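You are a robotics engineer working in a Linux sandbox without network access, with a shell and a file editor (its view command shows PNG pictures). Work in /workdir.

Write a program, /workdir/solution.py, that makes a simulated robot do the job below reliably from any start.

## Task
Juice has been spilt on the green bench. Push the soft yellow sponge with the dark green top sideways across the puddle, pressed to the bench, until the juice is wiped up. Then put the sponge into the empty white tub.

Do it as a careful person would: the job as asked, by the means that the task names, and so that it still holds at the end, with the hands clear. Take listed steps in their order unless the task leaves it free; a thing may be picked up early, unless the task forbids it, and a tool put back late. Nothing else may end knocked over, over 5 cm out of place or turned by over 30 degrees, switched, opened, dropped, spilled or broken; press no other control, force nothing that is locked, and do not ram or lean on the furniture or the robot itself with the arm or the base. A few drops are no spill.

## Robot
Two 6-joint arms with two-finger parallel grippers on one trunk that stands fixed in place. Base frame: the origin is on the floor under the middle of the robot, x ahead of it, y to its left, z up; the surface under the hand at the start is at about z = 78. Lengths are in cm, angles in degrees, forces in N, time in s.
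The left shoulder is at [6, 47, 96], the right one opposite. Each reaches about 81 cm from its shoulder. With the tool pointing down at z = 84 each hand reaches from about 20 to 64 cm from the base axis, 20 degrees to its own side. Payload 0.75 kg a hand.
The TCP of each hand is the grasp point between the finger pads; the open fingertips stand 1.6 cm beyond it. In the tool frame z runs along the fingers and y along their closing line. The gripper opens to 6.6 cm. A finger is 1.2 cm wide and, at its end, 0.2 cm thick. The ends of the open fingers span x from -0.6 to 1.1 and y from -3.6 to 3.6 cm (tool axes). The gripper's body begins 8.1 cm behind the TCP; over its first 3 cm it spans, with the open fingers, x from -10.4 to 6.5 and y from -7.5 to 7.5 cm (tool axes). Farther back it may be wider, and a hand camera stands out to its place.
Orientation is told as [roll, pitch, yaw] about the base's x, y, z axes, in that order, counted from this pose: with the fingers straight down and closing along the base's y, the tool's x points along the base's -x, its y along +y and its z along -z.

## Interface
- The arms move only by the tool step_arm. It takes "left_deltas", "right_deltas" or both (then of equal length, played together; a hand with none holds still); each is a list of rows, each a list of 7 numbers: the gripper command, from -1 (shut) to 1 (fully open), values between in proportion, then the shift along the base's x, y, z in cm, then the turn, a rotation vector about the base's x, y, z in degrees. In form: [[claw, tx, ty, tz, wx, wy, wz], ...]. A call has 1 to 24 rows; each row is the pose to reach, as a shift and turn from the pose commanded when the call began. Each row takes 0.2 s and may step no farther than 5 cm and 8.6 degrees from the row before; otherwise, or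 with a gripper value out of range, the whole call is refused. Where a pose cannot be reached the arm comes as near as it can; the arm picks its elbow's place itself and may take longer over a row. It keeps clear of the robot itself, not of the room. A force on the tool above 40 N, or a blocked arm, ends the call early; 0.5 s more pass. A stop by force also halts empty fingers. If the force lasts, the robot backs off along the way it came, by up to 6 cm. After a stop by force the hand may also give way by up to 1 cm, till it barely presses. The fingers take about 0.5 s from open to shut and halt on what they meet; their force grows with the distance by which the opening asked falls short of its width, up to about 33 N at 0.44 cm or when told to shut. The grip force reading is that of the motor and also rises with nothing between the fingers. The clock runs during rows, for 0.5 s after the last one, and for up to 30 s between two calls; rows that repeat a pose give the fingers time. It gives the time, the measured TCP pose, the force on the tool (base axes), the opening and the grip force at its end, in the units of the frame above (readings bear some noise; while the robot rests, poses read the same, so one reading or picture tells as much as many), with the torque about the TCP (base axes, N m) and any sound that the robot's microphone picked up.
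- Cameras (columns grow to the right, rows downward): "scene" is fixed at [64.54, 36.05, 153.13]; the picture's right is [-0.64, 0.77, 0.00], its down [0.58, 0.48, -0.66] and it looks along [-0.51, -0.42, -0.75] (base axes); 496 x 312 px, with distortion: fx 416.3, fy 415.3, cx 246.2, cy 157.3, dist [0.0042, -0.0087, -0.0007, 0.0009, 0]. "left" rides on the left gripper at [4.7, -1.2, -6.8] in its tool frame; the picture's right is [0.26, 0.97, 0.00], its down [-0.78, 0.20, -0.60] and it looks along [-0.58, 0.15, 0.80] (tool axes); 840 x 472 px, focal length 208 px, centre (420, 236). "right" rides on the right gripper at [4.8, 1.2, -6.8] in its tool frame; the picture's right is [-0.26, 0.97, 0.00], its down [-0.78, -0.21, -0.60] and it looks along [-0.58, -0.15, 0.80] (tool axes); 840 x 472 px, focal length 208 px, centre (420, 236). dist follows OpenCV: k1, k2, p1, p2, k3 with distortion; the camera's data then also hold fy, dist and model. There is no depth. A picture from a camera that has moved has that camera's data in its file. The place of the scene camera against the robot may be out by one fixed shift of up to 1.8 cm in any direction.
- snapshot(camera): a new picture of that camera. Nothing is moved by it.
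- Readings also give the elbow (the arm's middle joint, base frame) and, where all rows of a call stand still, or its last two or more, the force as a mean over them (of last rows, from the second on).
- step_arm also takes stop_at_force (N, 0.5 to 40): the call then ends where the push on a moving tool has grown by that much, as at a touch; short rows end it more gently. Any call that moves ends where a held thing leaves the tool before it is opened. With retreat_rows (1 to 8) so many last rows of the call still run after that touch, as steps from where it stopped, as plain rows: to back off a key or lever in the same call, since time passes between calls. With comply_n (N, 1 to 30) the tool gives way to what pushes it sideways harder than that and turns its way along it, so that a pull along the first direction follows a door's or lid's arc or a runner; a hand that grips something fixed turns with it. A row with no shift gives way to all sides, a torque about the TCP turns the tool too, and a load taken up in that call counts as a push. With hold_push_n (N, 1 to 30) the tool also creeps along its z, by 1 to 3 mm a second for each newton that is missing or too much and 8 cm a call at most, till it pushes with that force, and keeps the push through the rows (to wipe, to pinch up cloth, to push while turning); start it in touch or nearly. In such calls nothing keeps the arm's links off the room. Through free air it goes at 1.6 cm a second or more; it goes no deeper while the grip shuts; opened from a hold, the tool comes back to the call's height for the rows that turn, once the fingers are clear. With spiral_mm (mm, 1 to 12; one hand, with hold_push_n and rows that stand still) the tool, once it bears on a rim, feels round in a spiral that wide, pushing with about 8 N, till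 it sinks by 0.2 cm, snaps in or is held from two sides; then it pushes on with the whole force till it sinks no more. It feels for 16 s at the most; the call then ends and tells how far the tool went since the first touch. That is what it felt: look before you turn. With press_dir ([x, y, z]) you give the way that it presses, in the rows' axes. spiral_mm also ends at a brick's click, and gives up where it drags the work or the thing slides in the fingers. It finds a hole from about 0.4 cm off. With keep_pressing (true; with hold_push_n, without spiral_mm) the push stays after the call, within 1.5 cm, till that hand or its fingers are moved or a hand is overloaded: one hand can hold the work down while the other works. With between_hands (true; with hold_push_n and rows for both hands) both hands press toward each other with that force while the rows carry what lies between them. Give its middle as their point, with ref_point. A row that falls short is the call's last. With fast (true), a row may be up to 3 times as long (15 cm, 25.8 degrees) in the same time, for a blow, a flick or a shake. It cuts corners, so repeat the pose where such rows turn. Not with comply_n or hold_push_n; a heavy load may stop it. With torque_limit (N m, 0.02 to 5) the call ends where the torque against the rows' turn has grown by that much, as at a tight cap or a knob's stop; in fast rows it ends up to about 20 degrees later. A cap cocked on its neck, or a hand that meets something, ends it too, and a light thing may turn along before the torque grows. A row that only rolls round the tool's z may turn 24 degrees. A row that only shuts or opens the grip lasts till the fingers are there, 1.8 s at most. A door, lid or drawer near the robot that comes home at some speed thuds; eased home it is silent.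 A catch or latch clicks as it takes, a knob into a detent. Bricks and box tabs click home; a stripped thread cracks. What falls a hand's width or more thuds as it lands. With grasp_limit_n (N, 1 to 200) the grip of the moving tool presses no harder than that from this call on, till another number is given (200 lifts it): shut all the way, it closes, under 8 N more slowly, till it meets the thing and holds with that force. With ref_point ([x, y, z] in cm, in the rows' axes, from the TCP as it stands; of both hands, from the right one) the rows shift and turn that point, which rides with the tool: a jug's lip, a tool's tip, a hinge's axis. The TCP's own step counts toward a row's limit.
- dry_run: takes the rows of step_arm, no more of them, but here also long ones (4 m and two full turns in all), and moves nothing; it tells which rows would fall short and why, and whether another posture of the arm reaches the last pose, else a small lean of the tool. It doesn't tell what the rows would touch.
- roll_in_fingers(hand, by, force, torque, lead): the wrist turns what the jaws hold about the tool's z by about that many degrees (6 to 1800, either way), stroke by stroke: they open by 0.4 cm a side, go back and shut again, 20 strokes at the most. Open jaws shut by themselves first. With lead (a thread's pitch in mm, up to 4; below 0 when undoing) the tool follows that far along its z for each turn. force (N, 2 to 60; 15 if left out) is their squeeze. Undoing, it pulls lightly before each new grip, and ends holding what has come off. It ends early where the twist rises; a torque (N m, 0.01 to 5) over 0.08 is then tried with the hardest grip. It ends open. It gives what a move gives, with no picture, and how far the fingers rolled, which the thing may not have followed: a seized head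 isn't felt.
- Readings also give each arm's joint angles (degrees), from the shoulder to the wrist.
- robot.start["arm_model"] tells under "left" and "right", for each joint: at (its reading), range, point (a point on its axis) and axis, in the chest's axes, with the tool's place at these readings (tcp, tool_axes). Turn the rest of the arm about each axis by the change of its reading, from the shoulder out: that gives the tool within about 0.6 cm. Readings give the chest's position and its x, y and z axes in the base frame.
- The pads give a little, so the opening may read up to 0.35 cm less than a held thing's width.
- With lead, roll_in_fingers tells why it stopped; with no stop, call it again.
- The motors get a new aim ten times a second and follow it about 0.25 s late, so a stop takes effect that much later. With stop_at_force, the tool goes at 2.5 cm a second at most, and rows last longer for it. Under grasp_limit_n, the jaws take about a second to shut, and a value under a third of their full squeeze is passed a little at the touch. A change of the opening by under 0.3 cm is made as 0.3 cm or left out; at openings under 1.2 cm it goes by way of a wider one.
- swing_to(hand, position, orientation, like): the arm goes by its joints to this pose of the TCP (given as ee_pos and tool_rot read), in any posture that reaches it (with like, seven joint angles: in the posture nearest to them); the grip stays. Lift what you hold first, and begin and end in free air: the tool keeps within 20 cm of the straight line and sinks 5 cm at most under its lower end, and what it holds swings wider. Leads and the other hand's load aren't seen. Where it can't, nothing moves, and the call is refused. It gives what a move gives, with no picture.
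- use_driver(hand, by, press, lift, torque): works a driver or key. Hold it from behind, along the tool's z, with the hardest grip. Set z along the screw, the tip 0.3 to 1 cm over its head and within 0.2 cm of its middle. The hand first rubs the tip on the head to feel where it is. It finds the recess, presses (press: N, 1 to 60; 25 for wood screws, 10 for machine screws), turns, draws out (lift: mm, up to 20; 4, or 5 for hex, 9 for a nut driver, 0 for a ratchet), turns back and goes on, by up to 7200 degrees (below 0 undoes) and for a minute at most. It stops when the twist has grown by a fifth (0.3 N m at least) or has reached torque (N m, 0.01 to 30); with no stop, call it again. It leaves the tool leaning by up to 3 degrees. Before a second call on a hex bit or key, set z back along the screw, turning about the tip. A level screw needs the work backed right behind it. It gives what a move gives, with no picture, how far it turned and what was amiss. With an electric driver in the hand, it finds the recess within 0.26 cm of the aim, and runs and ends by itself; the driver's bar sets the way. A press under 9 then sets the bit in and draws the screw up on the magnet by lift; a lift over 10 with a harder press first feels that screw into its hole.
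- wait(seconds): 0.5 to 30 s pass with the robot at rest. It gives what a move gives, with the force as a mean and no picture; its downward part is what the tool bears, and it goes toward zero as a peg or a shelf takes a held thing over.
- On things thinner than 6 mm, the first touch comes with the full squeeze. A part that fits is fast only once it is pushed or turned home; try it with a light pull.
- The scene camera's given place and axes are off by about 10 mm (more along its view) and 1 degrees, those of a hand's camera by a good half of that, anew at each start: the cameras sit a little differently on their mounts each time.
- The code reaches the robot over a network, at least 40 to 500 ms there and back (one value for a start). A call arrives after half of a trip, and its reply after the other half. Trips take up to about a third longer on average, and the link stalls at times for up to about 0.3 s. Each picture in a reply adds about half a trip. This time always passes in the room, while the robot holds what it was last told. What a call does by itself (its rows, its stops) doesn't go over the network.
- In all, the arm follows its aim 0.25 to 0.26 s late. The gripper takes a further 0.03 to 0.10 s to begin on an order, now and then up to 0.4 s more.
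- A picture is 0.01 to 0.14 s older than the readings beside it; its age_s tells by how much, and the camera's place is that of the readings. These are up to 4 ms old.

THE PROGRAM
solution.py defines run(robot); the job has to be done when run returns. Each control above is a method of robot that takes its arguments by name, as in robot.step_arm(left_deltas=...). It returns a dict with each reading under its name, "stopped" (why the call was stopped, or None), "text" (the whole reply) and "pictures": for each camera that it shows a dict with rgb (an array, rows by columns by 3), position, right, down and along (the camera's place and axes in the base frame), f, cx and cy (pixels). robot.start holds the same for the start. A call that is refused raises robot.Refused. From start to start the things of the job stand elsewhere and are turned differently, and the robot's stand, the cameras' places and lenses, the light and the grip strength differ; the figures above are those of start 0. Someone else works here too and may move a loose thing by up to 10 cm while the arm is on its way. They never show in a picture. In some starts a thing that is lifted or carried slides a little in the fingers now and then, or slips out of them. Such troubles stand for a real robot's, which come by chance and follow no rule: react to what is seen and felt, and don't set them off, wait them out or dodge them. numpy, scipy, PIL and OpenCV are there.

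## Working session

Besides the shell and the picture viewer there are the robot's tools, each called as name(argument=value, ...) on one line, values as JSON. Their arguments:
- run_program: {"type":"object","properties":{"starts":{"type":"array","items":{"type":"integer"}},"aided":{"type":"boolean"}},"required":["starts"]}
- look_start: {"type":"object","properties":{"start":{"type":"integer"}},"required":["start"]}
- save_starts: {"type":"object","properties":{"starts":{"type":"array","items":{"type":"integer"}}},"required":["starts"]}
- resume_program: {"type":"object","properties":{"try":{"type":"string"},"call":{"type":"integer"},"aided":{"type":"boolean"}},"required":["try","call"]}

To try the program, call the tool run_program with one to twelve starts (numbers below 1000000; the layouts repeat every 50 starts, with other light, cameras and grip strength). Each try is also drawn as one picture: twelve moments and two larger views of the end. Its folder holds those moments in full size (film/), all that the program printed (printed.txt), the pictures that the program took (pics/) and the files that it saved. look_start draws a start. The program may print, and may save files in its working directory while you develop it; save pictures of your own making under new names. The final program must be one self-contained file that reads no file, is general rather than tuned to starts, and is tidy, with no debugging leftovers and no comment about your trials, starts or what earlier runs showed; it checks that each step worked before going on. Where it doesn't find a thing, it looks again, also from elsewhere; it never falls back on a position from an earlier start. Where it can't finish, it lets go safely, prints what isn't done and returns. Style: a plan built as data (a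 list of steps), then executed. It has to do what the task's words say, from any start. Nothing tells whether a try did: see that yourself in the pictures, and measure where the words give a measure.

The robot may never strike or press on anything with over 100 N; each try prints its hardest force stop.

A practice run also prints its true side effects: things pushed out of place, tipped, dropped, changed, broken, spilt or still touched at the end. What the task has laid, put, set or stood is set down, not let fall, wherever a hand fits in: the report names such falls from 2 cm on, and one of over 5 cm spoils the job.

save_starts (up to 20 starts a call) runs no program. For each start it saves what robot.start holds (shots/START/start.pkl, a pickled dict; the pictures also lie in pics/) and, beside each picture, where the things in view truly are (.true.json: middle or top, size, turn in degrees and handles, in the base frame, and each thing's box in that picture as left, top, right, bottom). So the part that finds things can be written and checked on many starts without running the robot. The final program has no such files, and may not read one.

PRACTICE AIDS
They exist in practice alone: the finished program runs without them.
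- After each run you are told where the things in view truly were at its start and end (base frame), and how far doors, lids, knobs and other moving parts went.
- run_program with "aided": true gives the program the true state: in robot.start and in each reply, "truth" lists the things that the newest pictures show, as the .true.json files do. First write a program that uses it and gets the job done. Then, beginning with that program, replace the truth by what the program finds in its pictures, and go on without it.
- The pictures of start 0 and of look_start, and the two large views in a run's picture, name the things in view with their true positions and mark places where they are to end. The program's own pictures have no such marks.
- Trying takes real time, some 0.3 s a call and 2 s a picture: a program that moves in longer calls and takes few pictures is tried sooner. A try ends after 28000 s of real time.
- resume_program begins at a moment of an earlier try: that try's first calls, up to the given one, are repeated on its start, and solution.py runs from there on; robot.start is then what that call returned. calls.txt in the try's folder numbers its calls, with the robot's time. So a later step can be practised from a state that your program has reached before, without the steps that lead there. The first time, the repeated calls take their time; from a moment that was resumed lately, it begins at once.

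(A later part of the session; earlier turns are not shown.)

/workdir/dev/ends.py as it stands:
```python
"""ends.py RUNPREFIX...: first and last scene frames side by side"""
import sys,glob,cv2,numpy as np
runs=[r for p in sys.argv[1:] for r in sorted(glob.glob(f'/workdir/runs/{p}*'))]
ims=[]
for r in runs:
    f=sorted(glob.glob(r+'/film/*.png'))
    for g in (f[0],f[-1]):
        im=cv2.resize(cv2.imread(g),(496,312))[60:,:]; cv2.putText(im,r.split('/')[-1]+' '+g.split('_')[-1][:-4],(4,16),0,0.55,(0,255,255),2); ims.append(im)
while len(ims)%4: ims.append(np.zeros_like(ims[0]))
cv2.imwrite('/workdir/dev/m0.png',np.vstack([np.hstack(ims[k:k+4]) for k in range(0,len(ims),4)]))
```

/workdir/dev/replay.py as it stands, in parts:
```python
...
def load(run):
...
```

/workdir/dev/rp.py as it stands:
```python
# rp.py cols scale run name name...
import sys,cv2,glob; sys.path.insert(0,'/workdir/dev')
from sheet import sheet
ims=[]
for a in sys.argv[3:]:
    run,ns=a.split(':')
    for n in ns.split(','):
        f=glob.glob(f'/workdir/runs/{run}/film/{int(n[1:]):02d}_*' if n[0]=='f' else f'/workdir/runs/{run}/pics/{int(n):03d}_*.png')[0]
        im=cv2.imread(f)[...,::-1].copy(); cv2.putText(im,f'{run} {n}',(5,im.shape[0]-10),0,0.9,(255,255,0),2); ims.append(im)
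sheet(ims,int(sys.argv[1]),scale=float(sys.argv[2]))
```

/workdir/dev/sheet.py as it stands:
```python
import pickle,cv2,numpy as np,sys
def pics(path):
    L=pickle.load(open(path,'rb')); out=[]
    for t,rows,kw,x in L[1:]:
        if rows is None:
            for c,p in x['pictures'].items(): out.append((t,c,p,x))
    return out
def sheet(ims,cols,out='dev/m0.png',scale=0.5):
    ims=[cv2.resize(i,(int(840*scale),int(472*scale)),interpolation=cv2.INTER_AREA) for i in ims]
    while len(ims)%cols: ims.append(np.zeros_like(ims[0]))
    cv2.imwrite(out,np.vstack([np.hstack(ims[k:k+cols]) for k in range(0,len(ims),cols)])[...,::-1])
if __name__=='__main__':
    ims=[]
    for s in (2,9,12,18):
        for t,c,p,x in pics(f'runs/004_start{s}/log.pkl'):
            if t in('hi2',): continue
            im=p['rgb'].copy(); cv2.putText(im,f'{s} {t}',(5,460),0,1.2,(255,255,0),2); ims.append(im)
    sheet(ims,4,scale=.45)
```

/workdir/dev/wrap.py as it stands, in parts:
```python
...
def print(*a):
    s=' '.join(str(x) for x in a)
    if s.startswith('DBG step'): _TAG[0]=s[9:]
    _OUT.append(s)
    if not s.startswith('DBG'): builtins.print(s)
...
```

run_program(starts=[40,41,42,43,44,45,46,47,48,49])

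```text
start 40: the program ran to its end; ended at 159 s after 98 calls; force stops 0; side effects: none; picture: runs/028_start40/film.png
truly, at the start (base frame, cm): sponge middle [36.0, -28.1, 79.6]; spare tub middle [34.8, 15.0, 80.7], turned -19.0 degrees; hinge lug middle [54.2, 21.0, 79.4], turned -39.0 degrees; white paper scrap middle [59.5, 9.5, 78.1], its own corners [[63.5, 8.6, 78.0], [61.4, 13.2, 78.0], [55.5, 10.4, 78.0], [57.6, 5.9, 78.0]], 100% lying open; rubber stamp middle [54.0, -20.0, 81.9], turned -90.0 degrees; hinge lug middle [55.7, 22.9, 79.2], turned 125.0 degrees; hinge lug middle [54.8, 25.5, 79.2], turned 116.0 degrees; hinge lug middle [59.0, 18.2, 79.8], turned 178.0 degrees; hinge lug middle [58.4, 21.6, 79.4], turned 1.0 degrees; hinge lug middle [58.1, 22.5, 80.3], turned -43.0 degrees; hinge lug middle [55.8, 26.1, 80.1], turned -62.0 degrees; hinge lug middle [59.6, 19.8, 79.8], turned 20.0 degrees; hinge lug middle [56.8, 25.2, 78.5], turned -178.0 degrees; hinge lug middle [58.9, 22.6, 78.6], turned 169.0 degrees; hinge lug middle [62.2, 18.5, 78.5], turned 28.0 degrees; turquoise parts tub middle [59.7, 25.8, 81.7], turned 82.0 degrees
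truly, at the end (base frame, cm): sponge middle [35.8, 15.1, 80.0]; spare tub middle [34.8, 15.0, 80.7], turned -19.0 degrees; hinge lug middle [54.2, 30.0, 79.7], turned 165.0 degrees; hinge lug middle [54.8, 25.5, 79.2], turned 116.0 degrees; hinge lug middle [55.8, 26.1, 80.1], turned -62.0 degrees; hinge lug middle [56.0, 29.5, 80.0], turned 118.0 degrees; ink pad middle [54.6, -34.0, 78.9], turned 90.0 degrees; hinge lug middle [55.6, 31.7, 79.9], turned -76.0 degrees; hinge lug middle [56.0, 34.8, 78.9], turned -92.0 degrees; rubber stamp middle [54.0, -20.0, 81.9], turned -90.0 degrees; hinge lug middle [54.2, 21.0, 79.4], turned -39.0 degrees; hinge lug middle [56.5, 28.0, 78.6], turned 100.0 degrees; hinge lug middle [56.4, 30.0, 79.2], turned -140.0 degrees; hinge lug middle [55.7, 22.9, 79.2], turned 125.0 degrees; hinge lug middle [56.8, 25.2, 78.5], turned -178.0 degrees; hinge lug middle [59.0, 30.8, 79.8], turned -39.0 degrees
truly, parts that move: ink pad lid turns from 0 (shut) to 180 (open) degrees: 180 at the start, 180 to 180 on the way, 180 at the end
The juice is wiped up and the sponge is in the tub.

start 41: the program ran to its end; ended at 142 s after 95 calls; force stops 0; side effects: none; picture: runs/028_start41/film.png
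truly, at the start (base frame, cm): sponge middle [29.8, -5.6, 79.6]; spare tub middle [29.2, 18.3, 80.7], turned 4.0 degrees; rubber stamp middle [54.0, -15.0, 81.9], turned -90.0 degrees; ink pad middle [54.6, -29.0, 78.9], turned 90.0 degrees; ink pad lid middle [62.0, -29.0, 79.5], turned to 180.0 degrees (shut 0.0, open 180.0); white paper scrap middle [59.5, 14.5, 78.1], its own corners [[63.5, 13.6, 78.0], [61.4, 18.1, 78.0], [55.5, 15.4, 78.0], [57.6, 10.9, 78.0]], 100% lying open; hinge lug middle [59.0, 23.1, 79.8], turned 178.0 degrees
truly, at the end (base frame, cm): sponge middle [29.4, 18.6, 80.0]; spare tub middle [29.1, 18.4, 80.7], turned 3.0 degrees; ink pad middle [54.6, -29.0, 78.9], turned 90.0 degrees; hinge lug middle [56.0, 39.8, 78.9], turned -92.0 degrees; turquoise parts tub middle [59.7, 30.8, 81.7], turned 82.0 degrees; rubber stamp middle [53.7, -15.0, 81.9], turned -85.0 degrees; hinge lug middle [59.4, 30.1, 79.2], turned -164.0 degrees; hinge lug middle [60.7, 37.4, 79.7], turned 171.0 degrees; hinge lug middle [62.2, 32.6, 79.3], turned -129.0 degrees; hinge lug middle [60.6, 39.2, 79.8], turned -125.0 degrees; hinge lug middle [62.1, 31.6, 78.6], turned -129.0 degrees; hinge lug middle [62.5, 34.9, 79.8], turned -13.0 degrees; hinge lug middle [63.1, 30.1, 79.3], turned -24.0 degrees; hinge lug middle [63.4, 35.5, 78.6], turned -75.0 degrees; ink pad lid middle [62.0, -29.0, 79.5], turned to 180.0 degrees (shut 0.0, open 180.0); hinge lug middle [63.8, 27.2, 79.4], turned -37.0 degrees
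truly, parts that move: ink pad lid turns from 0 (shut) to 180 (open) degrees: 180 at the start, 180 to 180 on the way, 180 at the end
The juice is wiped up and the sponge is in the tub.

start 42: the program ran to its end; ended at 131 s after 101 calls; force stops 0; side effects: none; picture: runs/028_start42/film.png
truly, at the start (base frame, cm): sponge middle [42.2, -23.7, 79.6]; spare tub middle [31.4, 20.6, 80.7], turned -100.0 degrees; rubber stamp middle [54.0, -20.0, 81.9], turned -90.0 degrees; hinge lug middle [59.0, 17.7, 79.5], turned 93.0 degrees; hinge lug middle [58.1, 22.4, 80.3], turned -43.0 degrees; hinge lug middle [58.4, 21.5, 79.4], turned 1.0 degrees; hinge lug middle [56.8, 25.2, 78.5], turned -178.0 degrees; hinge lug middle [59.0, 18.1, 79.8], turned 178.0 degrees; hinge lug middle [56.0, 29.5, 80.0], turned 118.0 degrees; hinge lug middle [59.7, 19.7, 79.8], turned 20.0 degrees; hinge lug middle [56.5, 28.0, 78.6], turned 100.0 degrees; hinge lug middle [58.9, 22.6, 78.6], turned 169.0 degrees; turquoise parts tub middle [59.7, 25.8, 81.7], turned 82.0 degrees; hinge lug middle [60.6, 17.3, 79.7], turned 99.0 degrees; white paper scrap middle [59.5, 9.5, 78.1], its own corners [[63.5, 8.6, 78.0], [61.4, 13.1, 78.0], [55.5, 10.4, 78.0], [57.6, 5.9, 78.0]], 100% lying open; hinge lug middle [58.8, 24.7, 79.6], turned -165.0 degrees
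truly, at the end (base frame, cm): sponge middle [31.3, 19.7, 80.0]; spare tub middle [31.4, 20.6, 80.7], turned -100.0 degrees; hinge lug middle [56.0, 34.8, 78.9], turned -92.0 degrees; ink pad middle [54.6, -34.0, 78.9], turned 90.0 degrees; rubber stamp middle [54.0, -20.0, 81.9], turned -90.0 degrees; turquoise parts tub middle [59.7, 25.8, 81.7], turned 82.0 degrees; hinge lug middle [60.6, 34.2, 79.8], turned -125.0 degrees; hinge lug middle [60.7, 32.4, 79.7], turned 171.0 degrees; hinge lug middle [59.0, 18.1, 79.8], turned 178.0 degrees; ink pad lid middle [62.0, -34.0, 79.5], turned to 180.0 degrees (shut 0.0, open 180.0); hinge lug middle [60.6, 17.3, 79.7], turned 99.0 degrees; hinge lug middle [63.6, 32.4, 79.4], turned 168.0 degrees; hinge lug middle [62.2, 18.5, 78.5], turned 28.0 degrees; hinge lug middle [59.7, 49.6, 79.3], turned 98.0 degrees; hinge lug middle [63.1, 45.8, 79.2], turned 4.0 degrees; hinge lug middle [60.9, 46.8, 79.0], turned 142.0 degrees
truly, parts that move: ink pad lid turns from 0 (shut) to 180 (open) degrees: 180 at the start, 180 to 180 on the way, 180 at the end
The juice is wiped up and the sponge is in the tub.

start 43: the program ran to its end; ended at 144 s after 99 calls; force stops 0; side effects: none; picture: runs/028_start43/film.png
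truly, at the start (base frame, cm): sponge middle [30.1, -12.2, 79.6]; spare tub middle [38.9, 21.6, 80.7], turned -116.0 degrees; rubber stamp middle [54.0, -20.0, 81.9], turned -90.0 degrees; hinge lug middle [54.8, 25.5, 79.2], turned 116.0 degrees; hinge lug middle [55.8, 26.1, 80.1], turned -62.0 degrees; hinge lug middle [54.7, 27.3, 78.6], turned -112.0 degrees; hinge lug middle [59.0, 17.7, 79.5], turned 93.0 degrees; hinge lug middle [58.1, 22.4, 80.3], turned -43.0 degrees; hinge lug middle [58.4, 21.5, 79.4], turned 1.0 degrees; hinge lug middle [59.0, 18.1, 79.8], turned 178.0 degrees; hinge lug middle [56.8, 25.2, 78.5], turned -178.0 degrees; hinge lug middle [54.2, 30.0, 79.7], turned 165.0 degrees; hinge lug middle [56.0, 29.5, 80.0], turned 118.0 degrees; hinge lug middle [59.7, 19.7, 79.8], turned 20.0 degrees; hinge lug middle [56.5, 28.0, 78.6], turned 100.0 degrees; hinge lug middle [58.9, 22.6, 78.6], turned 169.0 degrees
truly, at the end (base frame, cm): sponge middle [38.1, 20.7, 80.0]; spare tub middle [38.9, 21.6, 80.7], turned -116.0 degrees; hinge lug middle [54.2, 30.0, 79.7], turned 165.0 degrees; hinge lug middle [54.7, 27.3, 78.6], turned -112.0 degrees; hinge lug middle [55.8, 26.1, 80.1], turned -62.0 degrees; hinge lug middle [54.8, 25.5, 79.2], turned 116.0 degrees; hinge lug middle [56.0, 29.5, 80.0], turned 118.0 degrees; hinge lug middle [55.6, 31.7, 79.9], turned -76.0 degrees; hinge lug middle [56.0, 34.8, 78.9], turned -92.0 degrees; hinge lug middle [56.5, 28.0, 78.6], turned 100.0 degrees; rubber stamp middle [54.0, -20.0, 81.9], turned -90.0 degrees; ink pad middle [54.6, -34.0, 78.9], turned 90.0 degrees; hinge lug middle [56.4, 30.0, 79.2], turned -140.0 degrees; hinge lug middle [56.8, 25.2, 78.5], turned -178.0 degrees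; turquoise parts tub middle [59.7, 25.8, 81.7], turned 82.0 degrees; hinge lug middle [59.1, 30.8, 79.8], turned -39.0 degrees
truly, parts that move: ink pad lid turns from 0 (shut) to 180 (open) degrees: 180 at the start, 180 to 180 on the way, 180 at the end
The juice is wiped up and the sponge is in the tub.

start 44: the program ran to its end; ended at 141 s after 103 calls; force stops 0; side effects: none; picture: runs/028_start44/film.png
truly, at the start (base frame, cm): sponge middle [40.0, -20.9, 79.6]; spare tub middle [31.3, 22.7, 80.7], turned 9.0 degrees; rubber stamp middle [54.0, -15.0, 81.9], turned -90.0 degrees; ink pad middle [54.6, -29.0, 78.9], turned 90.0 degrees; white paper scrap middle [59.5, 14.5, 78.1], its own corners [[63.5, 13.6, 78.0], [61.4, 18.1, 78.0], [55.5, 15.4, 78.0], [57.6, 10.9, 78.0]], 100% lying open; hinge lug middle [59.0, 23.1, 79.8], turned 178.0 degrees; hinge lug middle [58.4, 26.5, 79.4], turned 1.0 degrees; hinge lug middle [58.1, 27.4, 80.3], turned -43.0 degrees; hinge lug middle [59.7, 24.7, 79.8], turned 20.0 degrees; hinge lug middle [56.8, 30.2, 78.5], turned -178.0 degrees; hinge lug middle [58.9, 27.6, 78.6], turned 169.0 degrees; turquoise parts tub middle [59.7, 30.8, 81.7], turned 82.0 degrees; hinge lug middle [56.0, 34.5, 80.0], turned 118.0 degrees; hinge lug middle [62.2, 23.5, 78.5], turned 28.0 degrees; hinge lug middle [56.5, 33.0, 78.6], turned 100.0 degrees; hinge lug middle [58.8, 29.7, 79.6], turned -165.0 degrees
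truly, at the end (base frame, cm): sponge middle [32.1, 22.7, 80.0]; spare tub middle [31.3, 22.7, 80.7], turned 9.0 degrees; ink pad middle [54.6, -29.0, 78.9], turned 90.0 degrees; turquoise parts tub middle [59.7, 30.8, 81.7], turned 82.0 degrees; rubber stamp middle [53.9, -15.0, 81.9], turned -89.0 degrees; hinge lug middle [60.7, 37.4, 79.7], turned 171.0 degrees; hinge lug middle [60.6, 22.3, 79.7], turned 99.0 degrees; hinge lug middle [60.6, 39.2, 79.8], turned -125.0 degrees; hinge lug middle [63.1, 30.1, 79.3], turned -24.0 degrees; ink pad lid middle [62.0, -29.0, 79.5], turned to 180.0 degrees (shut 0.0, open 180.0); hinge lug middle [64.1, 29.5, 78.6], turned -41.0 degrees; white paper scrap middle [59.5, 14.5, 78.1], its own corners [[63.5, 13.6, 78.0], [61.4, 18.1, 78.0], [55.5, 15.4, 78.0], [57.6, 10.9, 78.0]], 100% lying open; hinge lug middle [63.1, 21.8, 78.6], turned 111.0 degrees; hinge lug middle [63.1, 50.8, 79.2], turned 4.0 degrees; hinge lug middle [60.9, 51.8, 79.0], turned 142.0 degrees; hinge lug middle [62.5, 48.9, 78.8], turned -140.0 degrees
truly, parts that move: ink pad lid turns from 0 (shut) to 180 (open) degrees: 180 at the start, 180 to 180 on the way, 180 at the end
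The juice is wiped up and the sponge is in the tub.

start 45: the program ran to its end; ended at 125 s after 99 calls; force stops 0; side effects: none; picture: runs/028_start45/film.png
truly, at the start (base frame, cm): sponge middle [31.3, -28.1, 79.6]; spare tub middle [36.3, 10.4, 80.7], turned -31.0 degrees; rubber stamp middle [54.0, -25.0, 81.9], turned -90.0 degrees; hinge lug middle [54.2, 14.3, 79.8], turned 56.0 degrees; hinge lug middle [54.2, 16.0, 79.4], turned -39.0 degrees; hinge lug middle [55.8, 15.7, 79.2], turned 178.0 degrees; hinge lug middle [54.8, 20.5, 79.2], turned 116.0 degrees; hinge lug middle [55.7, 17.9, 79.2], turned 125.0 degrees; hinge lug middle [59.0, 12.7, 79.5], turned 93.0 degrees; hinge lug middle [55.8, 21.1, 80.1], turned -62.0 degrees; hinge lug middle [58.1, 17.4, 80.3], turned -43.0 degrees; hinge lug middle [58.4, 16.5, 79.4], turned 1.0 degrees; hinge lug middle [59.0, 13.1, 79.8], turned 178.0 degrees; ink pad middle [54.6, -39.0, 78.9], turned 90.0 degrees; white paper scrap middle [59.5, 4.5, 78.1], its own corners [[63.5, 3.6, 78.0], [61.4, 8.1, 78.0], [55.5, 5.4, 78.0], [57.6, 0.9, 78.0]], 100% lying open; hinge lug middle [54.7, 22.3, 78.6], turned -112.0 degrees
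truly, at the end (base frame, cm): sponge middle [37.5, 10.0, 80.0]; spare tub middle [36.3, 10.5, 80.7], turned -31.0 degrees; rubber stamp middle [54.0, -25.0, 81.9], turned -90.0 degrees; hinge lug middle [54.2, 25.0, 79.7], turned 165.0 degrees; hinge lug middle [55.6, 26.7, 79.9], turned -76.0 degrees; hinge lug middle [54.7, 22.3, 78.6], turned -112.0 degrees; hinge lug middle [56.0, 24.5, 80.0], turned 118.0 degrees; hinge lug middle [55.8, 21.1, 80.1], turned -62.0 degrees; hinge lug middle [54.8, 20.5, 79.2], turned 116.0 degrees; ink pad middle [54.6, -39.0, 78.9], turned 90.0 degrees; hinge lug middle [56.4, 25.0, 79.2], turned -140.0 degrees; hinge lug middle [56.5, 23.0, 78.6], turned 100.0 degrees; hinge lug middle [58.6, 28.5, 78.5], turned -130.0 degrees; hinge lug middle [59.1, 25.8, 79.8], turned -39.0 degrees; hinge lug middle [54.2, 16.0, 79.4], turned -39.0 degrees; hinge lug middle [56.8, 20.2, 78.5], turned -178.0 degrees
truly, parts that move: ink pad lid turns from 0 (shut) to 180 (open) degrees: 180 at the start, 180 to 180 on the way, 180 at the end
The juice is wiped up and the sponge is in the tub.

start 46: the program ran to its end; ended at 183 s after 144 calls; force stops 0; side effects: none; picture: runs/028_start46/film.png
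truly, at the start (base frame, cm): sponge middle [36.8, -22.3, 79.6]; spare tub middle [30.6, 12.0, 80.7], turned -76.0 degrees; rubber stamp middle [54.0, -15.0, 81.9], turned -90.0 degrees; ink pad middle [54.6, -29.0, 78.9], turned 90.0 degrees; ink pad lid middle [62.0, -29.0, 79.5], turned to 180.0 degrees (shut 0.0, open 180.0); white paper scrap middle [59.5, 14.5, 78.1], its own corners [[63.5, 13.6, 78.0], [61.4, 18.1, 78.0], [55.5, 15.4, 78.0], [57.6, 10.9, 78.0]], 100% lying open; hinge lug middle [59.0, 23.1, 79.8], turned 178.0 degrees; hinge lug middle [58.1, 27.4, 80.3], turned -43.0 degrees
truly, at the end (base frame, cm): sponge middle [28.4, 13.0, 80.0]; spare tub middle [28.4, 14.2, 80.7], turned -69.0 degrees; ink pad middle [54.6, -29.0, 78.9], turned 90.0 degrees; hinge lug middle [56.0, 39.8, 78.9], turned -92.0 degrees; turquoise parts tub middle [59.7, 30.8, 81.7], turned 82.0 degrees; rubber stamp middle [54.0, -15.0, 81.9], turned -90.0 degrees; hinge lug middle [58.9, 27.6, 78.6], turned 169.0 degrees; hinge lug middle [58.8, 29.7, 79.6], turned -165.0 degrees; hinge lug middle [59.4, 30.1, 79.2], turned -164.0 degrees; hinge lug middle [59.7, 24.7, 79.8], turned 20.0 degrees; hinge lug middle [59.0, 23.1, 79.8], turned 178.0 degrees; hinge lug middle [60.0, 34.4, 79.4], turned -65.0 degrees; hinge lug middle [60.7, 37.4, 79.7], turned 171.0 degrees; hinge lug middle [62.2, 32.6, 79.3], turned -129.0 degrees; hinge lug middle [62.1, 31.6, 78.6], turned -129.0 degrees; hinge lug middle [60.6, 39.2, 79.8], turned -125.0 degrees
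truly, parts that move: ink pad lid turns from 0 (shut) to 180 (open) degrees: 180 at the start, 180 to 180 on the way, 180 at the end
Could not check that the bench is dry: some juice is left.
The juice is wiped up and the sponge is in the tub.

start 47: the program ran to its end; ended at 129 s after 98 calls; force stops 0; side effects: none; picture: runs/028_start47/film.png
truly, at the start (base frame, cm): sponge middle [30.6, -15.6, 79.6]; spare tub middle [36.3, 5.7, 80.7], turned 11.0 degrees; hinge lug middle [57.9, 13.1, 79.2], turned -18.0 degrees; hinge lug middle [59.0, 12.7, 79.5], turned 93.0 degrees; hinge lug middle [58.1, 17.5, 80.3], turned -43.0 degrees; hinge lug middle [58.4, 16.6, 79.4], turned 1.0 degrees; hinge lug middle [59.0, 13.2, 79.8], turned 178.0 degrees; hinge lug middle [56.0, 24.5, 80.0], turned 118.0 degrees; hinge lug middle [59.7, 14.8, 79.8], turned 20.0 degrees; turquoise parts tub middle [59.7, 20.8, 81.7], turned 82.0 degrees; hinge lug middle [58.9, 17.6, 78.6], turned 169.0 degrees; hinge lug middle [60.5, 12.3, 79.7], turned 99.0 degrees; white paper scrap middle [59.5, 4.5, 78.1], its own corners [[63.5, 3.6, 78.0], [61.4, 8.2, 78.0], [55.5, 5.4, 78.0], [57.6, 0.9, 78.0]], 100% lying open; rubber stamp middle [54.0, -25.0, 81.9], turned -90.0 degrees; hinge lug middle [58.8, 19.7, 79.6], turned -165.0 degrees; hinge lug middle [58.4, 20.8, 79.2], turned -86.0 degrees
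truly, at the end (base frame, cm): sponge middle [36.3, 6.3, 80.0]; spare tub middle [36.0, 6.2, 80.7], turned 7.0 degrees; rubber stamp middle [54.0, -25.0, 81.9], turned -90.0 degrees; hinge lug middle [56.0, 29.8, 78.9], turned -92.0 degrees; ink pad middle [54.6, -39.0, 78.9], turned 90.0 degrees; hinge lug middle [56.0, 24.5, 80.0], turned 118.0 degrees; hinge lug middle [56.5, 23.0, 78.6], turned 100.0 degrees; hinge lug middle [58.5, 28.6, 78.5], turned -130.0 degrees; hinge lug middle [59.0, 25.8, 79.8], turned -39.0 degrees; hinge lug middle [56.8, 20.2, 78.5], turned -178.0 degrees; turquoise parts tub middle [59.7, 20.8, 81.7], turned 82.0 degrees; hinge lug middle [60.0, 24.4, 79.4], turned -65.0 degrees; hinge lug middle [60.1, 26.3, 79.2], turned -72.0 degrees; hinge lug middle [58.4, 20.8, 79.2], turned -86.0 degrees; hinge lug middle [58.1, 17.5, 80.3], turned -43.0 degrees; hinge lug middle [60.5, 29.2, 79.8], turned -125.0 degrees
truly, parts that move: ink pad lid turns from 0 (shut) to 180 (open) degrees: 180 at the start, 180 to 180 on the way, 180 at the end
The juice is wiped up and the sponge is in the tub.

start 48: the program ran to its end; ended at 366 s after 319 calls; force stops 0; side effects: sponge is still touched; picture: runs/028_start48/film.png
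truly, at the start (base frame, cm): sponge middle [35.0, -6.3, 79.6]; spare tub middle [38.7, 19.0, 80.7], turned 56.0 degrees; hinge lug middle [55.8, 25.7, 79.2], turned 178.0 degrees; hinge lug middle [57.9, 23.1, 79.2], turned -18.0 degrees; hinge lug middle [58.1, 27.4, 80.3], turned -43.0 degrees; hinge lug middle [59.0, 22.7, 79.5], turned 93.0 degrees; hinge lug middle [58.4, 26.5, 79.4], turned 1.0 degrees; hinge lug middle [56.8, 30.2, 78.5], turned -178.0 degrees; hinge lug middle [59.0, 23.1, 79.8], turned 178.0 degrees; turquoise parts tub middle [59.7, 30.8, 81.7], turned 82.0 degrees; hinge lug middle [59.7, 24.7, 79.8], turned 20.0 degrees; hinge lug middle [58.9, 27.6, 78.6], turned 169.0 degrees; hinge lug middle [60.6, 22.3, 79.7], turned 99.0 degrees; hinge lug middle [58.8, 29.7, 79.6], turned -165.0 degrees; hinge lug middle [58.4, 30.8, 79.2], turned -86.0 degrees; hinge lug middle [59.4, 30.1, 79.2], turned -164.0 degrees
truly, at the end (base frame, cm): sponge middle [39.9, -31.0, 101.2]; spare tub middle [38.7, 19.0, 80.7], turned 56.0 degrees; ink pad middle [54.6, -29.0, 78.9], turned 90.0 degrees; rubber stamp middle [54.0, -15.0, 81.9], turned -90.0 degrees; ink pad lid middle [62.0, -29.0, 79.5], turned to 180.0 degrees (shut 0.0, open 180.0)
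truly, parts that move: ink pad lid turns from 0 (shut) to 180 (open) degrees: 180 at the start, 180 to 180 on the way, 180 at the end
Could not find the sponge again: the sponge was not found.
Could not find the sponge again: the sponge was not found.
Could not find the sponge again: the sponge was not found.
Could not find the sponge again: the sponge was not found.
Could not find the sponge again: the sponge was not found.
Could not find the sponge again: the sponge was not found.
Could not find the sponge again: the sponge was not found.
Could not find the sponge again: the sponge was not found.
Could not find the sponge again: the sponge was not found.
Could not find the sponge again: the sponge was not found.
Could not find the sponge again: the sponge was not found.
Giving up. Not done: find the sponge again; take the sponge up; put the sponge into the tub; check that the sponge is in the tub; withdraw.

start 49: the program ran to its end; ended at 136 s after 102 calls; force stops 0; side effects: none; picture: runs/028_start49/film.png
truly, at the start (base frame, cm): sponge middle [35.9, -24.5, 79.6]; spare tub middle [36.3, 23.3, 80.7], turned -20.0 degrees; rubber stamp middle [54.0, -15.0, 81.9], turned -90.0 degrees; hinge lug middle [54.2, 26.0, 79.4], turned -39.0 degrees; ink pad middle [54.6, -29.0, 78.9], turned 90.0 degrees; hinge lug middle [55.7, 27.9, 79.2], turned 125.0 degrees; hinge lug middle [54.8, 30.5, 79.2], turned 116.0 degrees; white paper scrap middle [59.5, 14.5, 78.1], its own corners [[63.5, 13.6, 78.0], [61.4, 18.1, 78.0], [55.5, 15.4, 78.0], [57.6, 10.9, 78.0]], 100% lying open; hinge lug middle [58.4, 26.5, 79.4], turned 1.0 degrees; hinge lug middle [58.1, 27.4, 80.3], turned -43.0 degrees; hinge lug middle [59.0, 23.1, 79.8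], turned 178.0 degrees; hinge lug middle [54.7, 32.3, 78.6], turned -112.0 degrees; hinge lug middle [59.7, 24.7, 79.8], turned 20.0 degrees; hinge lug middle [56.8, 30.2, 78.5], turned -178.0 degrees; hinge lug middle [58.9, 27.6, 78.6], turned 169.0 degrees; hinge lug middle [56.0, 34.5, 80.0], turned 118.0 degrees
truly, at the end (base frame, cm): sponge middle [37.1, 23.3, 80.0]; spare tub middle [36.3, 23.3, 80.7], turned -20.0 degrees; hinge lug middle [54.8, 30.5, 79.2], turned 116.0 degrees; hinge lug middle [54.2, 26.0, 79.4], turned -39.0 degrees; hinge lug middle [54.7, 32.3, 78.6], turned -112.0 degrees; hinge lug middle [54.2, 35.0, 79.7], turned 165.0 degrees; hinge lug middle [56.0, 34.5, 80.0], turned 118.0 degrees; hinge lug middle [55.7, 27.9, 79.2], turned 125.0 degrees; ink pad middle [54.6, -29.0, 78.9], turned 90.0 degrees; hinge lug middle [55.6, 36.7, 79.9], turned -76.0 degrees; hinge lug middle [56.5, 33.0, 78.6], turned 100.0 degrees; hinge lug middle [56.8, 30.2, 78.5], turned -178.0 degrees; hinge lug middle [58.1, 27.4, 80.3], turned -43.0 degrees; hinge lug middle [56.0, 39.8, 78.9], turned -92.0 degrees; turquoise parts tub middle [59.7, 30.8, 81.7], turned 82.0 degrees; hinge lug middle [56.4, 35.0, 79.2], turned -140.0 degrees
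truly, parts that move: ink pad lid turns from 0 (shut) to 180 (open) degrees: 180 at the start, 180 to 180 on the way, 180 at the end
The juice is wiped up and the sponge is in the tub.
```

```bash
cd /workdir && python3 dev/ends.py 028_ && cat runs/028_start48/calls.txt | cut -c1-200 | sed -n 1,110p
```

```text
1 0.2 s snapshot
2 2.7 s step_arm
3 2.9 s snapshot
4 5.5 s step_arm
5 5.7 s snapshot
6 7.8 s step_arm
7 8.0 s snapshot
8 10.1 s step_arm
9 12.8 s step_arm
10 12.9 s snapshot
11 15.5 s step_arm
12 15.6 s snapshot
13 15.9 s snapshot
14 17.3 s step_arm
15 17.4 s snapshot
16 18.9 s step_arm
17 19.0 s snapshot
18 21.9 s step_arm
19 22.7 s step_arm
20 22.9 s snapshot
21 24.4 s step_arm
22 25.6 s step_arm
23 27.1 s step_arm
24 28.1 s step_arm
25 29.4 s step_arm
26 31.4 s step_arm
27 31.5 s snapshot
28 32.9 s step_arm
29 34.6 s step_arm
30 35.6 s step_arm
31 35.8 s snapshot
32 38.9 s step_arm
33 39.1 s snapshot
34 40.7 s step_arm
35 42.5 s step_arm
36 42.7 s snapshot
37 46.4 s step_arm
38 46.5 s snapshot
39 51.1 s step_arm
40 51.2 s snapshot
41 56.2 s step_arm
42 57.6 s step_arm
43 58.9 s step_arm
44 59.9 s step_arm
45 60.0 s snapshot
46 64.3 s step_arm
47 65.1 s step_arm
48 66.6 s step_arm
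49 68.7 s step_arm
50 69.7 s step_arm
51 71.0 s step_arm
52 72.2 s step_arm
53 73.7 s step_arm
54 73.8 s snapshot
55 74.8 s step_arm
56 75.6 s step_arm
57 76.5 s step_arm
58 77.5 s step_arm
59 77.6 s snapshot
60 78.8 s step_arm
61 80.1 s step_arm
62 81.5 s step_arm
63 83.2 s step_arm
64 83.3 s snapshot
65 85.5 s step_arm
66 87.8 s step_arm
67 87.9 s snapshot
68 88.2 s snapshot
69 91.3 s step_arm
70 93.2 s step_arm
71 93.3 s snapshot
72 93.8 s snapshot
73 96.0 s step_arm
74 96.1 s snapshot
75 96.6 s snapshot
76 97.0 s snapshot
77 97.4 s snapshot
78 99.7 s step_arm
79 99.8 s snapshot
80 101.8 s step_arm
81 101.9 s snapshot
82 104.3 s step_arm
83 104.5 s snapshot
84 106.8 s step_arm
85 107.0 s snapshot
86 110.0 s step_arm
87 110.2 s snapshot
88 113.3 s step_arm
89 113.4 s snapshot
90 113.8 s snapshot
91 114.2 s snapshot
92 115.4 s step_arm
93 118.8 s step_arm
94 119.0 s snapshot
95 119.4 s snapshot
96 121.6 s step_arm
97 121.8 s snapshot
98 122.2 s snapshot
99 122.6 s snapshot
100 123.0 s snapshot
101 125.2 s step_arm
102 125.3 s snapshot
103 127.2 s step_arm
104 127.4 s snapshot
105 129.7 s step_arm
106 129.9 s snapshot
107 132.2 s step_arm
108 132.3 s snapshot
109 135.2 s step_arm
110 135.4 s snapshot
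```

View /workdir/dev/m0.png

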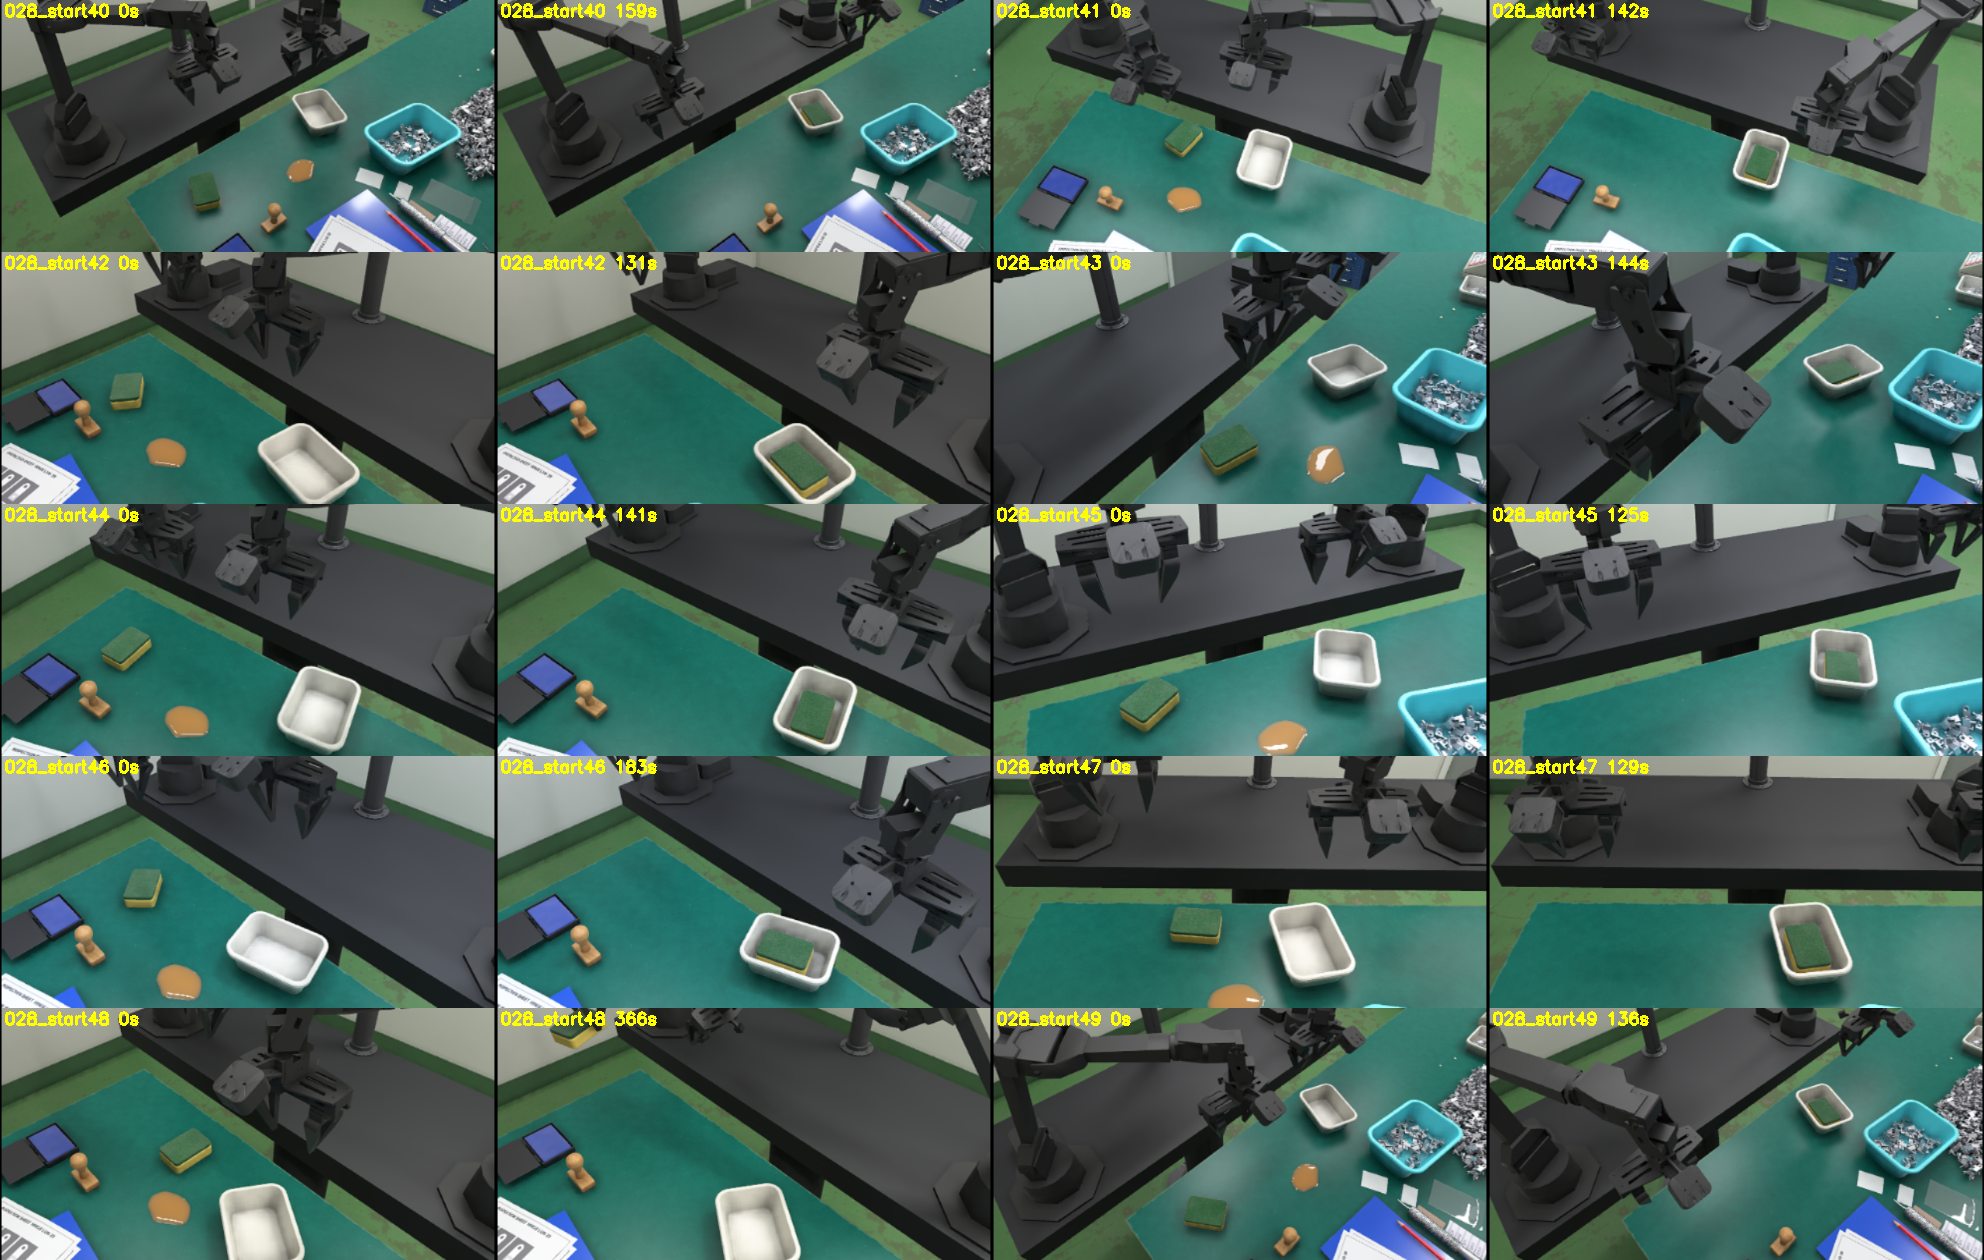

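```bash
cd /workdir && ls runs/028_start48/pics | head -80 | tr '\n' ' '; ls runs/028_start48/film
```

```text
000_left.json 000_left.png 000_right.json 000_right.png 000_scene.json 000_scene.png 001_right.json 001_right.png 003_right.json 003_right.png 006_left.json 006_left.png 008_left.json 008_left.png 012_right.json 012_right.png 014_right.json 014_right.png 015_right.json 015_right.png 017_right.json 017_right.png 020_right.json 020_right.png 023_right.json 023_right.png 032_right.json 032_right.png 036_left.json 036_left.png 039_right.json 039_right.png 042_left.json 042_left.png 045_left.json 045_left.png 047_left.json 047_left.png 053_left.json 053_left.png 064_right.json 064_right.png 070_right.json 070_right.png 076_right.json 076_right.png 080_right.json 080_right.png 081_left.json 081_left.png 085_left.json 085_left.png 086_left.json 086_left.png 088_left.json 088_left.png 089_left.json 089_left.png 091_scene.json 091_scene.png 092_right.json 092_right.png 094_left.json 094_left.png 096_left.json 096_left.png 099_left.json 099_left.png 101_left.json 101_left.png 104_left.json 104_left.png 106_left.json 106_left.png 107_left.json 107_left.png 108_right.json 108_right.png 112_left.json 112_left.png 00_0s.png
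01_24s.png
02_56s.png
03_80s.png
04_97s.png
05_123s.png
06_148s.png
07_183s.png
08_222s.png
09_264s.png
10_315s.png
11_366s.png
```

```bash
cd /workdir && python3 dev/rp.py 3 0.75 028_start48:23,32,39,64,70,76,80,92,f3 && python3 - <<'E'
import json
for n in (23,32,39,64,70,76,80,92):
    j=json.load(open(f'/workdir/runs/028_start48/pics/{n:03d}_right.json')); print(n,{k:j[k] for k in j if k in('position','along')})
E
```

```text
23 {'position': [31.01, -5.09, 92.46], 'along': [0.5351, -0.1247, -0.8356]}
32 {'position': [29.9, -4.31, 89.05], 'along': [0.5408, -0.1313, -0.8309]}
39 {'position': [48.0, -8.24, 87.61], 'along': [0.6623, 0.6434, -0.3841]}
64 {'position': [24.68, -6.73, 88.17], 'along': [0.2658, 0.5403, -0.7984]}
70 {'position': [24.17, -8.36, 88.4], 'along': [0.2589, 0.5417, -0.7997]}
76 {'position': [26.16, -1.37, 87.93], 'along': [0.2597, 0.5391, -0.8011]}
80 {'position': [38.88, -5.41, 103.81], 'along': [0.5953, 0.5238, -0.6093]}
92 {'position': [32.7, -30.04, 110.04], 'along': [0.5655, -0.1155, -0.8167]}
```

View /workdir/dev/m0.png

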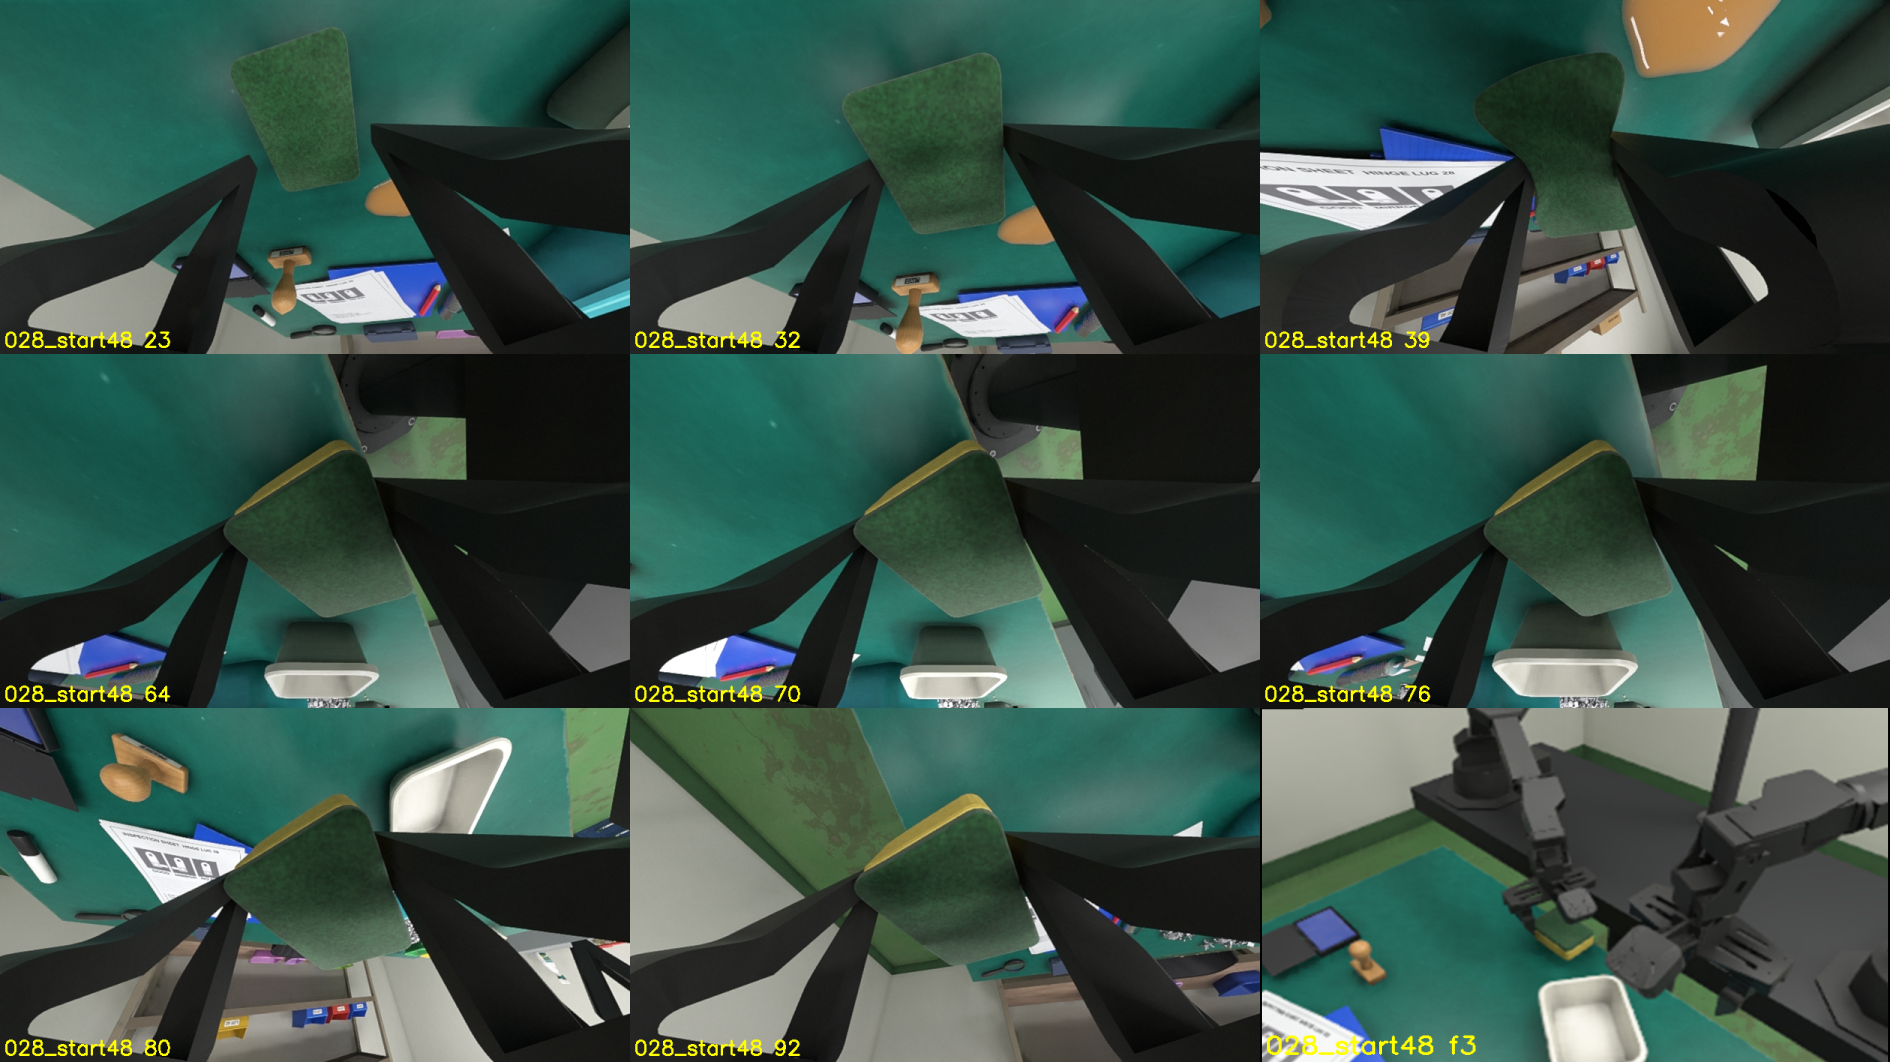

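```bash
cd /workdir && cat dev/wrap.py; ls dev; ls runs/028_start46/pics | grep png | tr '\n' ' '
```

```text
import pickle, builtins, traceback
np.set_printoptions(suppress=True, linewidth=220, precision=2)
_run, _LOG, _OUT, _TAG = run, [], [], ['start']
def print(*a):
    s=' '.join(str(x) for x in a)
    if s.startswith('DBG step'): _TAG[0]=s[9:]
    _OUT.append(s)
    if not s.startswith('DBG'): builtins.print(s)
class _Proxy:
    def __init__(s, r): s.r=r; s.start=r.start; s.Refused=r.Refused; s.n=0
    def _truth(s,x):
        for t in x.get('truth') or []:
            if t['name']=='sponge': _OUT.append('      true sponge %s top %s corners %s'%(t['centre'],t.get('top_z'),t.get('corners')))
            if t['name']=='spare tub': _OUT.append('      true tub %s yaw %s'%(t['centre'],t.get('yaw')))
    def snapshot(s, camera):
        x=s.r.snapshot(camera=camera); s.n+=1
        y=dict(x); y['pictures']={c:dict(p,rgb=cv2.imencode('.png',p['rgb'])[1]) for c,p in x['pictures'].items()}
        _LOG.append((_TAG[0],None,s.n,y)); _OUT.append('  #%d snap %s'%(s.n,camera)); s._truth(x); return x
    def wait(s, seconds):
        x=s.r.wait(seconds=seconds); s.n+=1; _LOG.append((_TAG[0],{},s.n,x)); _OUT.append('  #%d wait'%s.n); return x
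    def step_arm(s, **k):
        x=s.r.step_arm(**k); s.n+=1; _LOG.append((_TAG[0],k,s.n,x)); h='left' if 'left_deltas' in k else 'right'; rows=k[h+'_deltas']
        t=[l for l in x['text'].split('\n') if 'reach' in l or 'sound' in l or 'heard' in l]
        _OUT.append('  #%d t%.1f %s n%d d%s -> %s rot %s F %s w %.2f g %.1f %s %s %s'%(s.n,x['clock'],h[0],len(rows),np.array(rows[-1][1:4]),x[h+'_ee_pos'],x[h+'_tool_rot'],x[h+'_force'],x[h+'_grip_width'],x[h+'_gripper_force'],'P' if 'hold_push_n' in k else '',x['stopped'] or '',' '.join(t)[:200]))
        s._truth(x); return x
def run(robot):
    _LOG.append(('start',None,0,robot.start)); p=_Proxy(robot); p._truth(robot.start)
    try: _run(p)
    except Exception: print(traceback.format_exc())
    finally:
        pickle.dump(_LOG,open('log.pkl','wb')); open('trace.txt','w').write('\n'.join(_OUT)+'\n')
brief.sh
build.py
cast.py
col.py
dbg.sh
dims.py
dims2.py
dry.pkl
dry27.py
dryeval.py
drypics.py
ed.py
ends.py
entry.py
err.py
evalsee.py
evalsee2.py
evalshots.py
fake.py
hues.py
hues2.py
inhand.py
keep
kin.py
lst.py
m0.png
m1.png
masks.py
mkresume.py
moves.py
pics.py
pud.py
pud2.py
relay.py
replay.py
rp.py
sheet.py
slide.py
slips.py
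src_v1
tagpics.py
tr.sh
tsee.py
tsee2.py
tubmoves.py
tubslide.py
upt.py
vis0.py
vis1.py
wrap.py
x_badentry.py
x_entry.py
x_faults.py
x_resume.py
x_snag.py
x_tub.py
000_left.png 000_right.png 000_scene.png 001_right.png 003_right.png 005_left.png 008_left.png 011_right.png 014_right.png 015_right.png 017_right.png 019_right.png 023_right.png 031_right.png 038_left.png 041_right.png 044_left.png 047_left.png 051_left.png 057_left.png 070_right.png 074_right.png 076_right.png 079_right.png 088_right.png 094_left.png 096_right.png 100_left.png 102_left.png 105_left.png 109_left.png 120_right.png 123_right.png 124_left.png 128_left.png 129_left.png 131_left.png 133_left.png 137_left.png 145_left.png 155_left.png 164_left.png 167_left.png 168_left.png 
```

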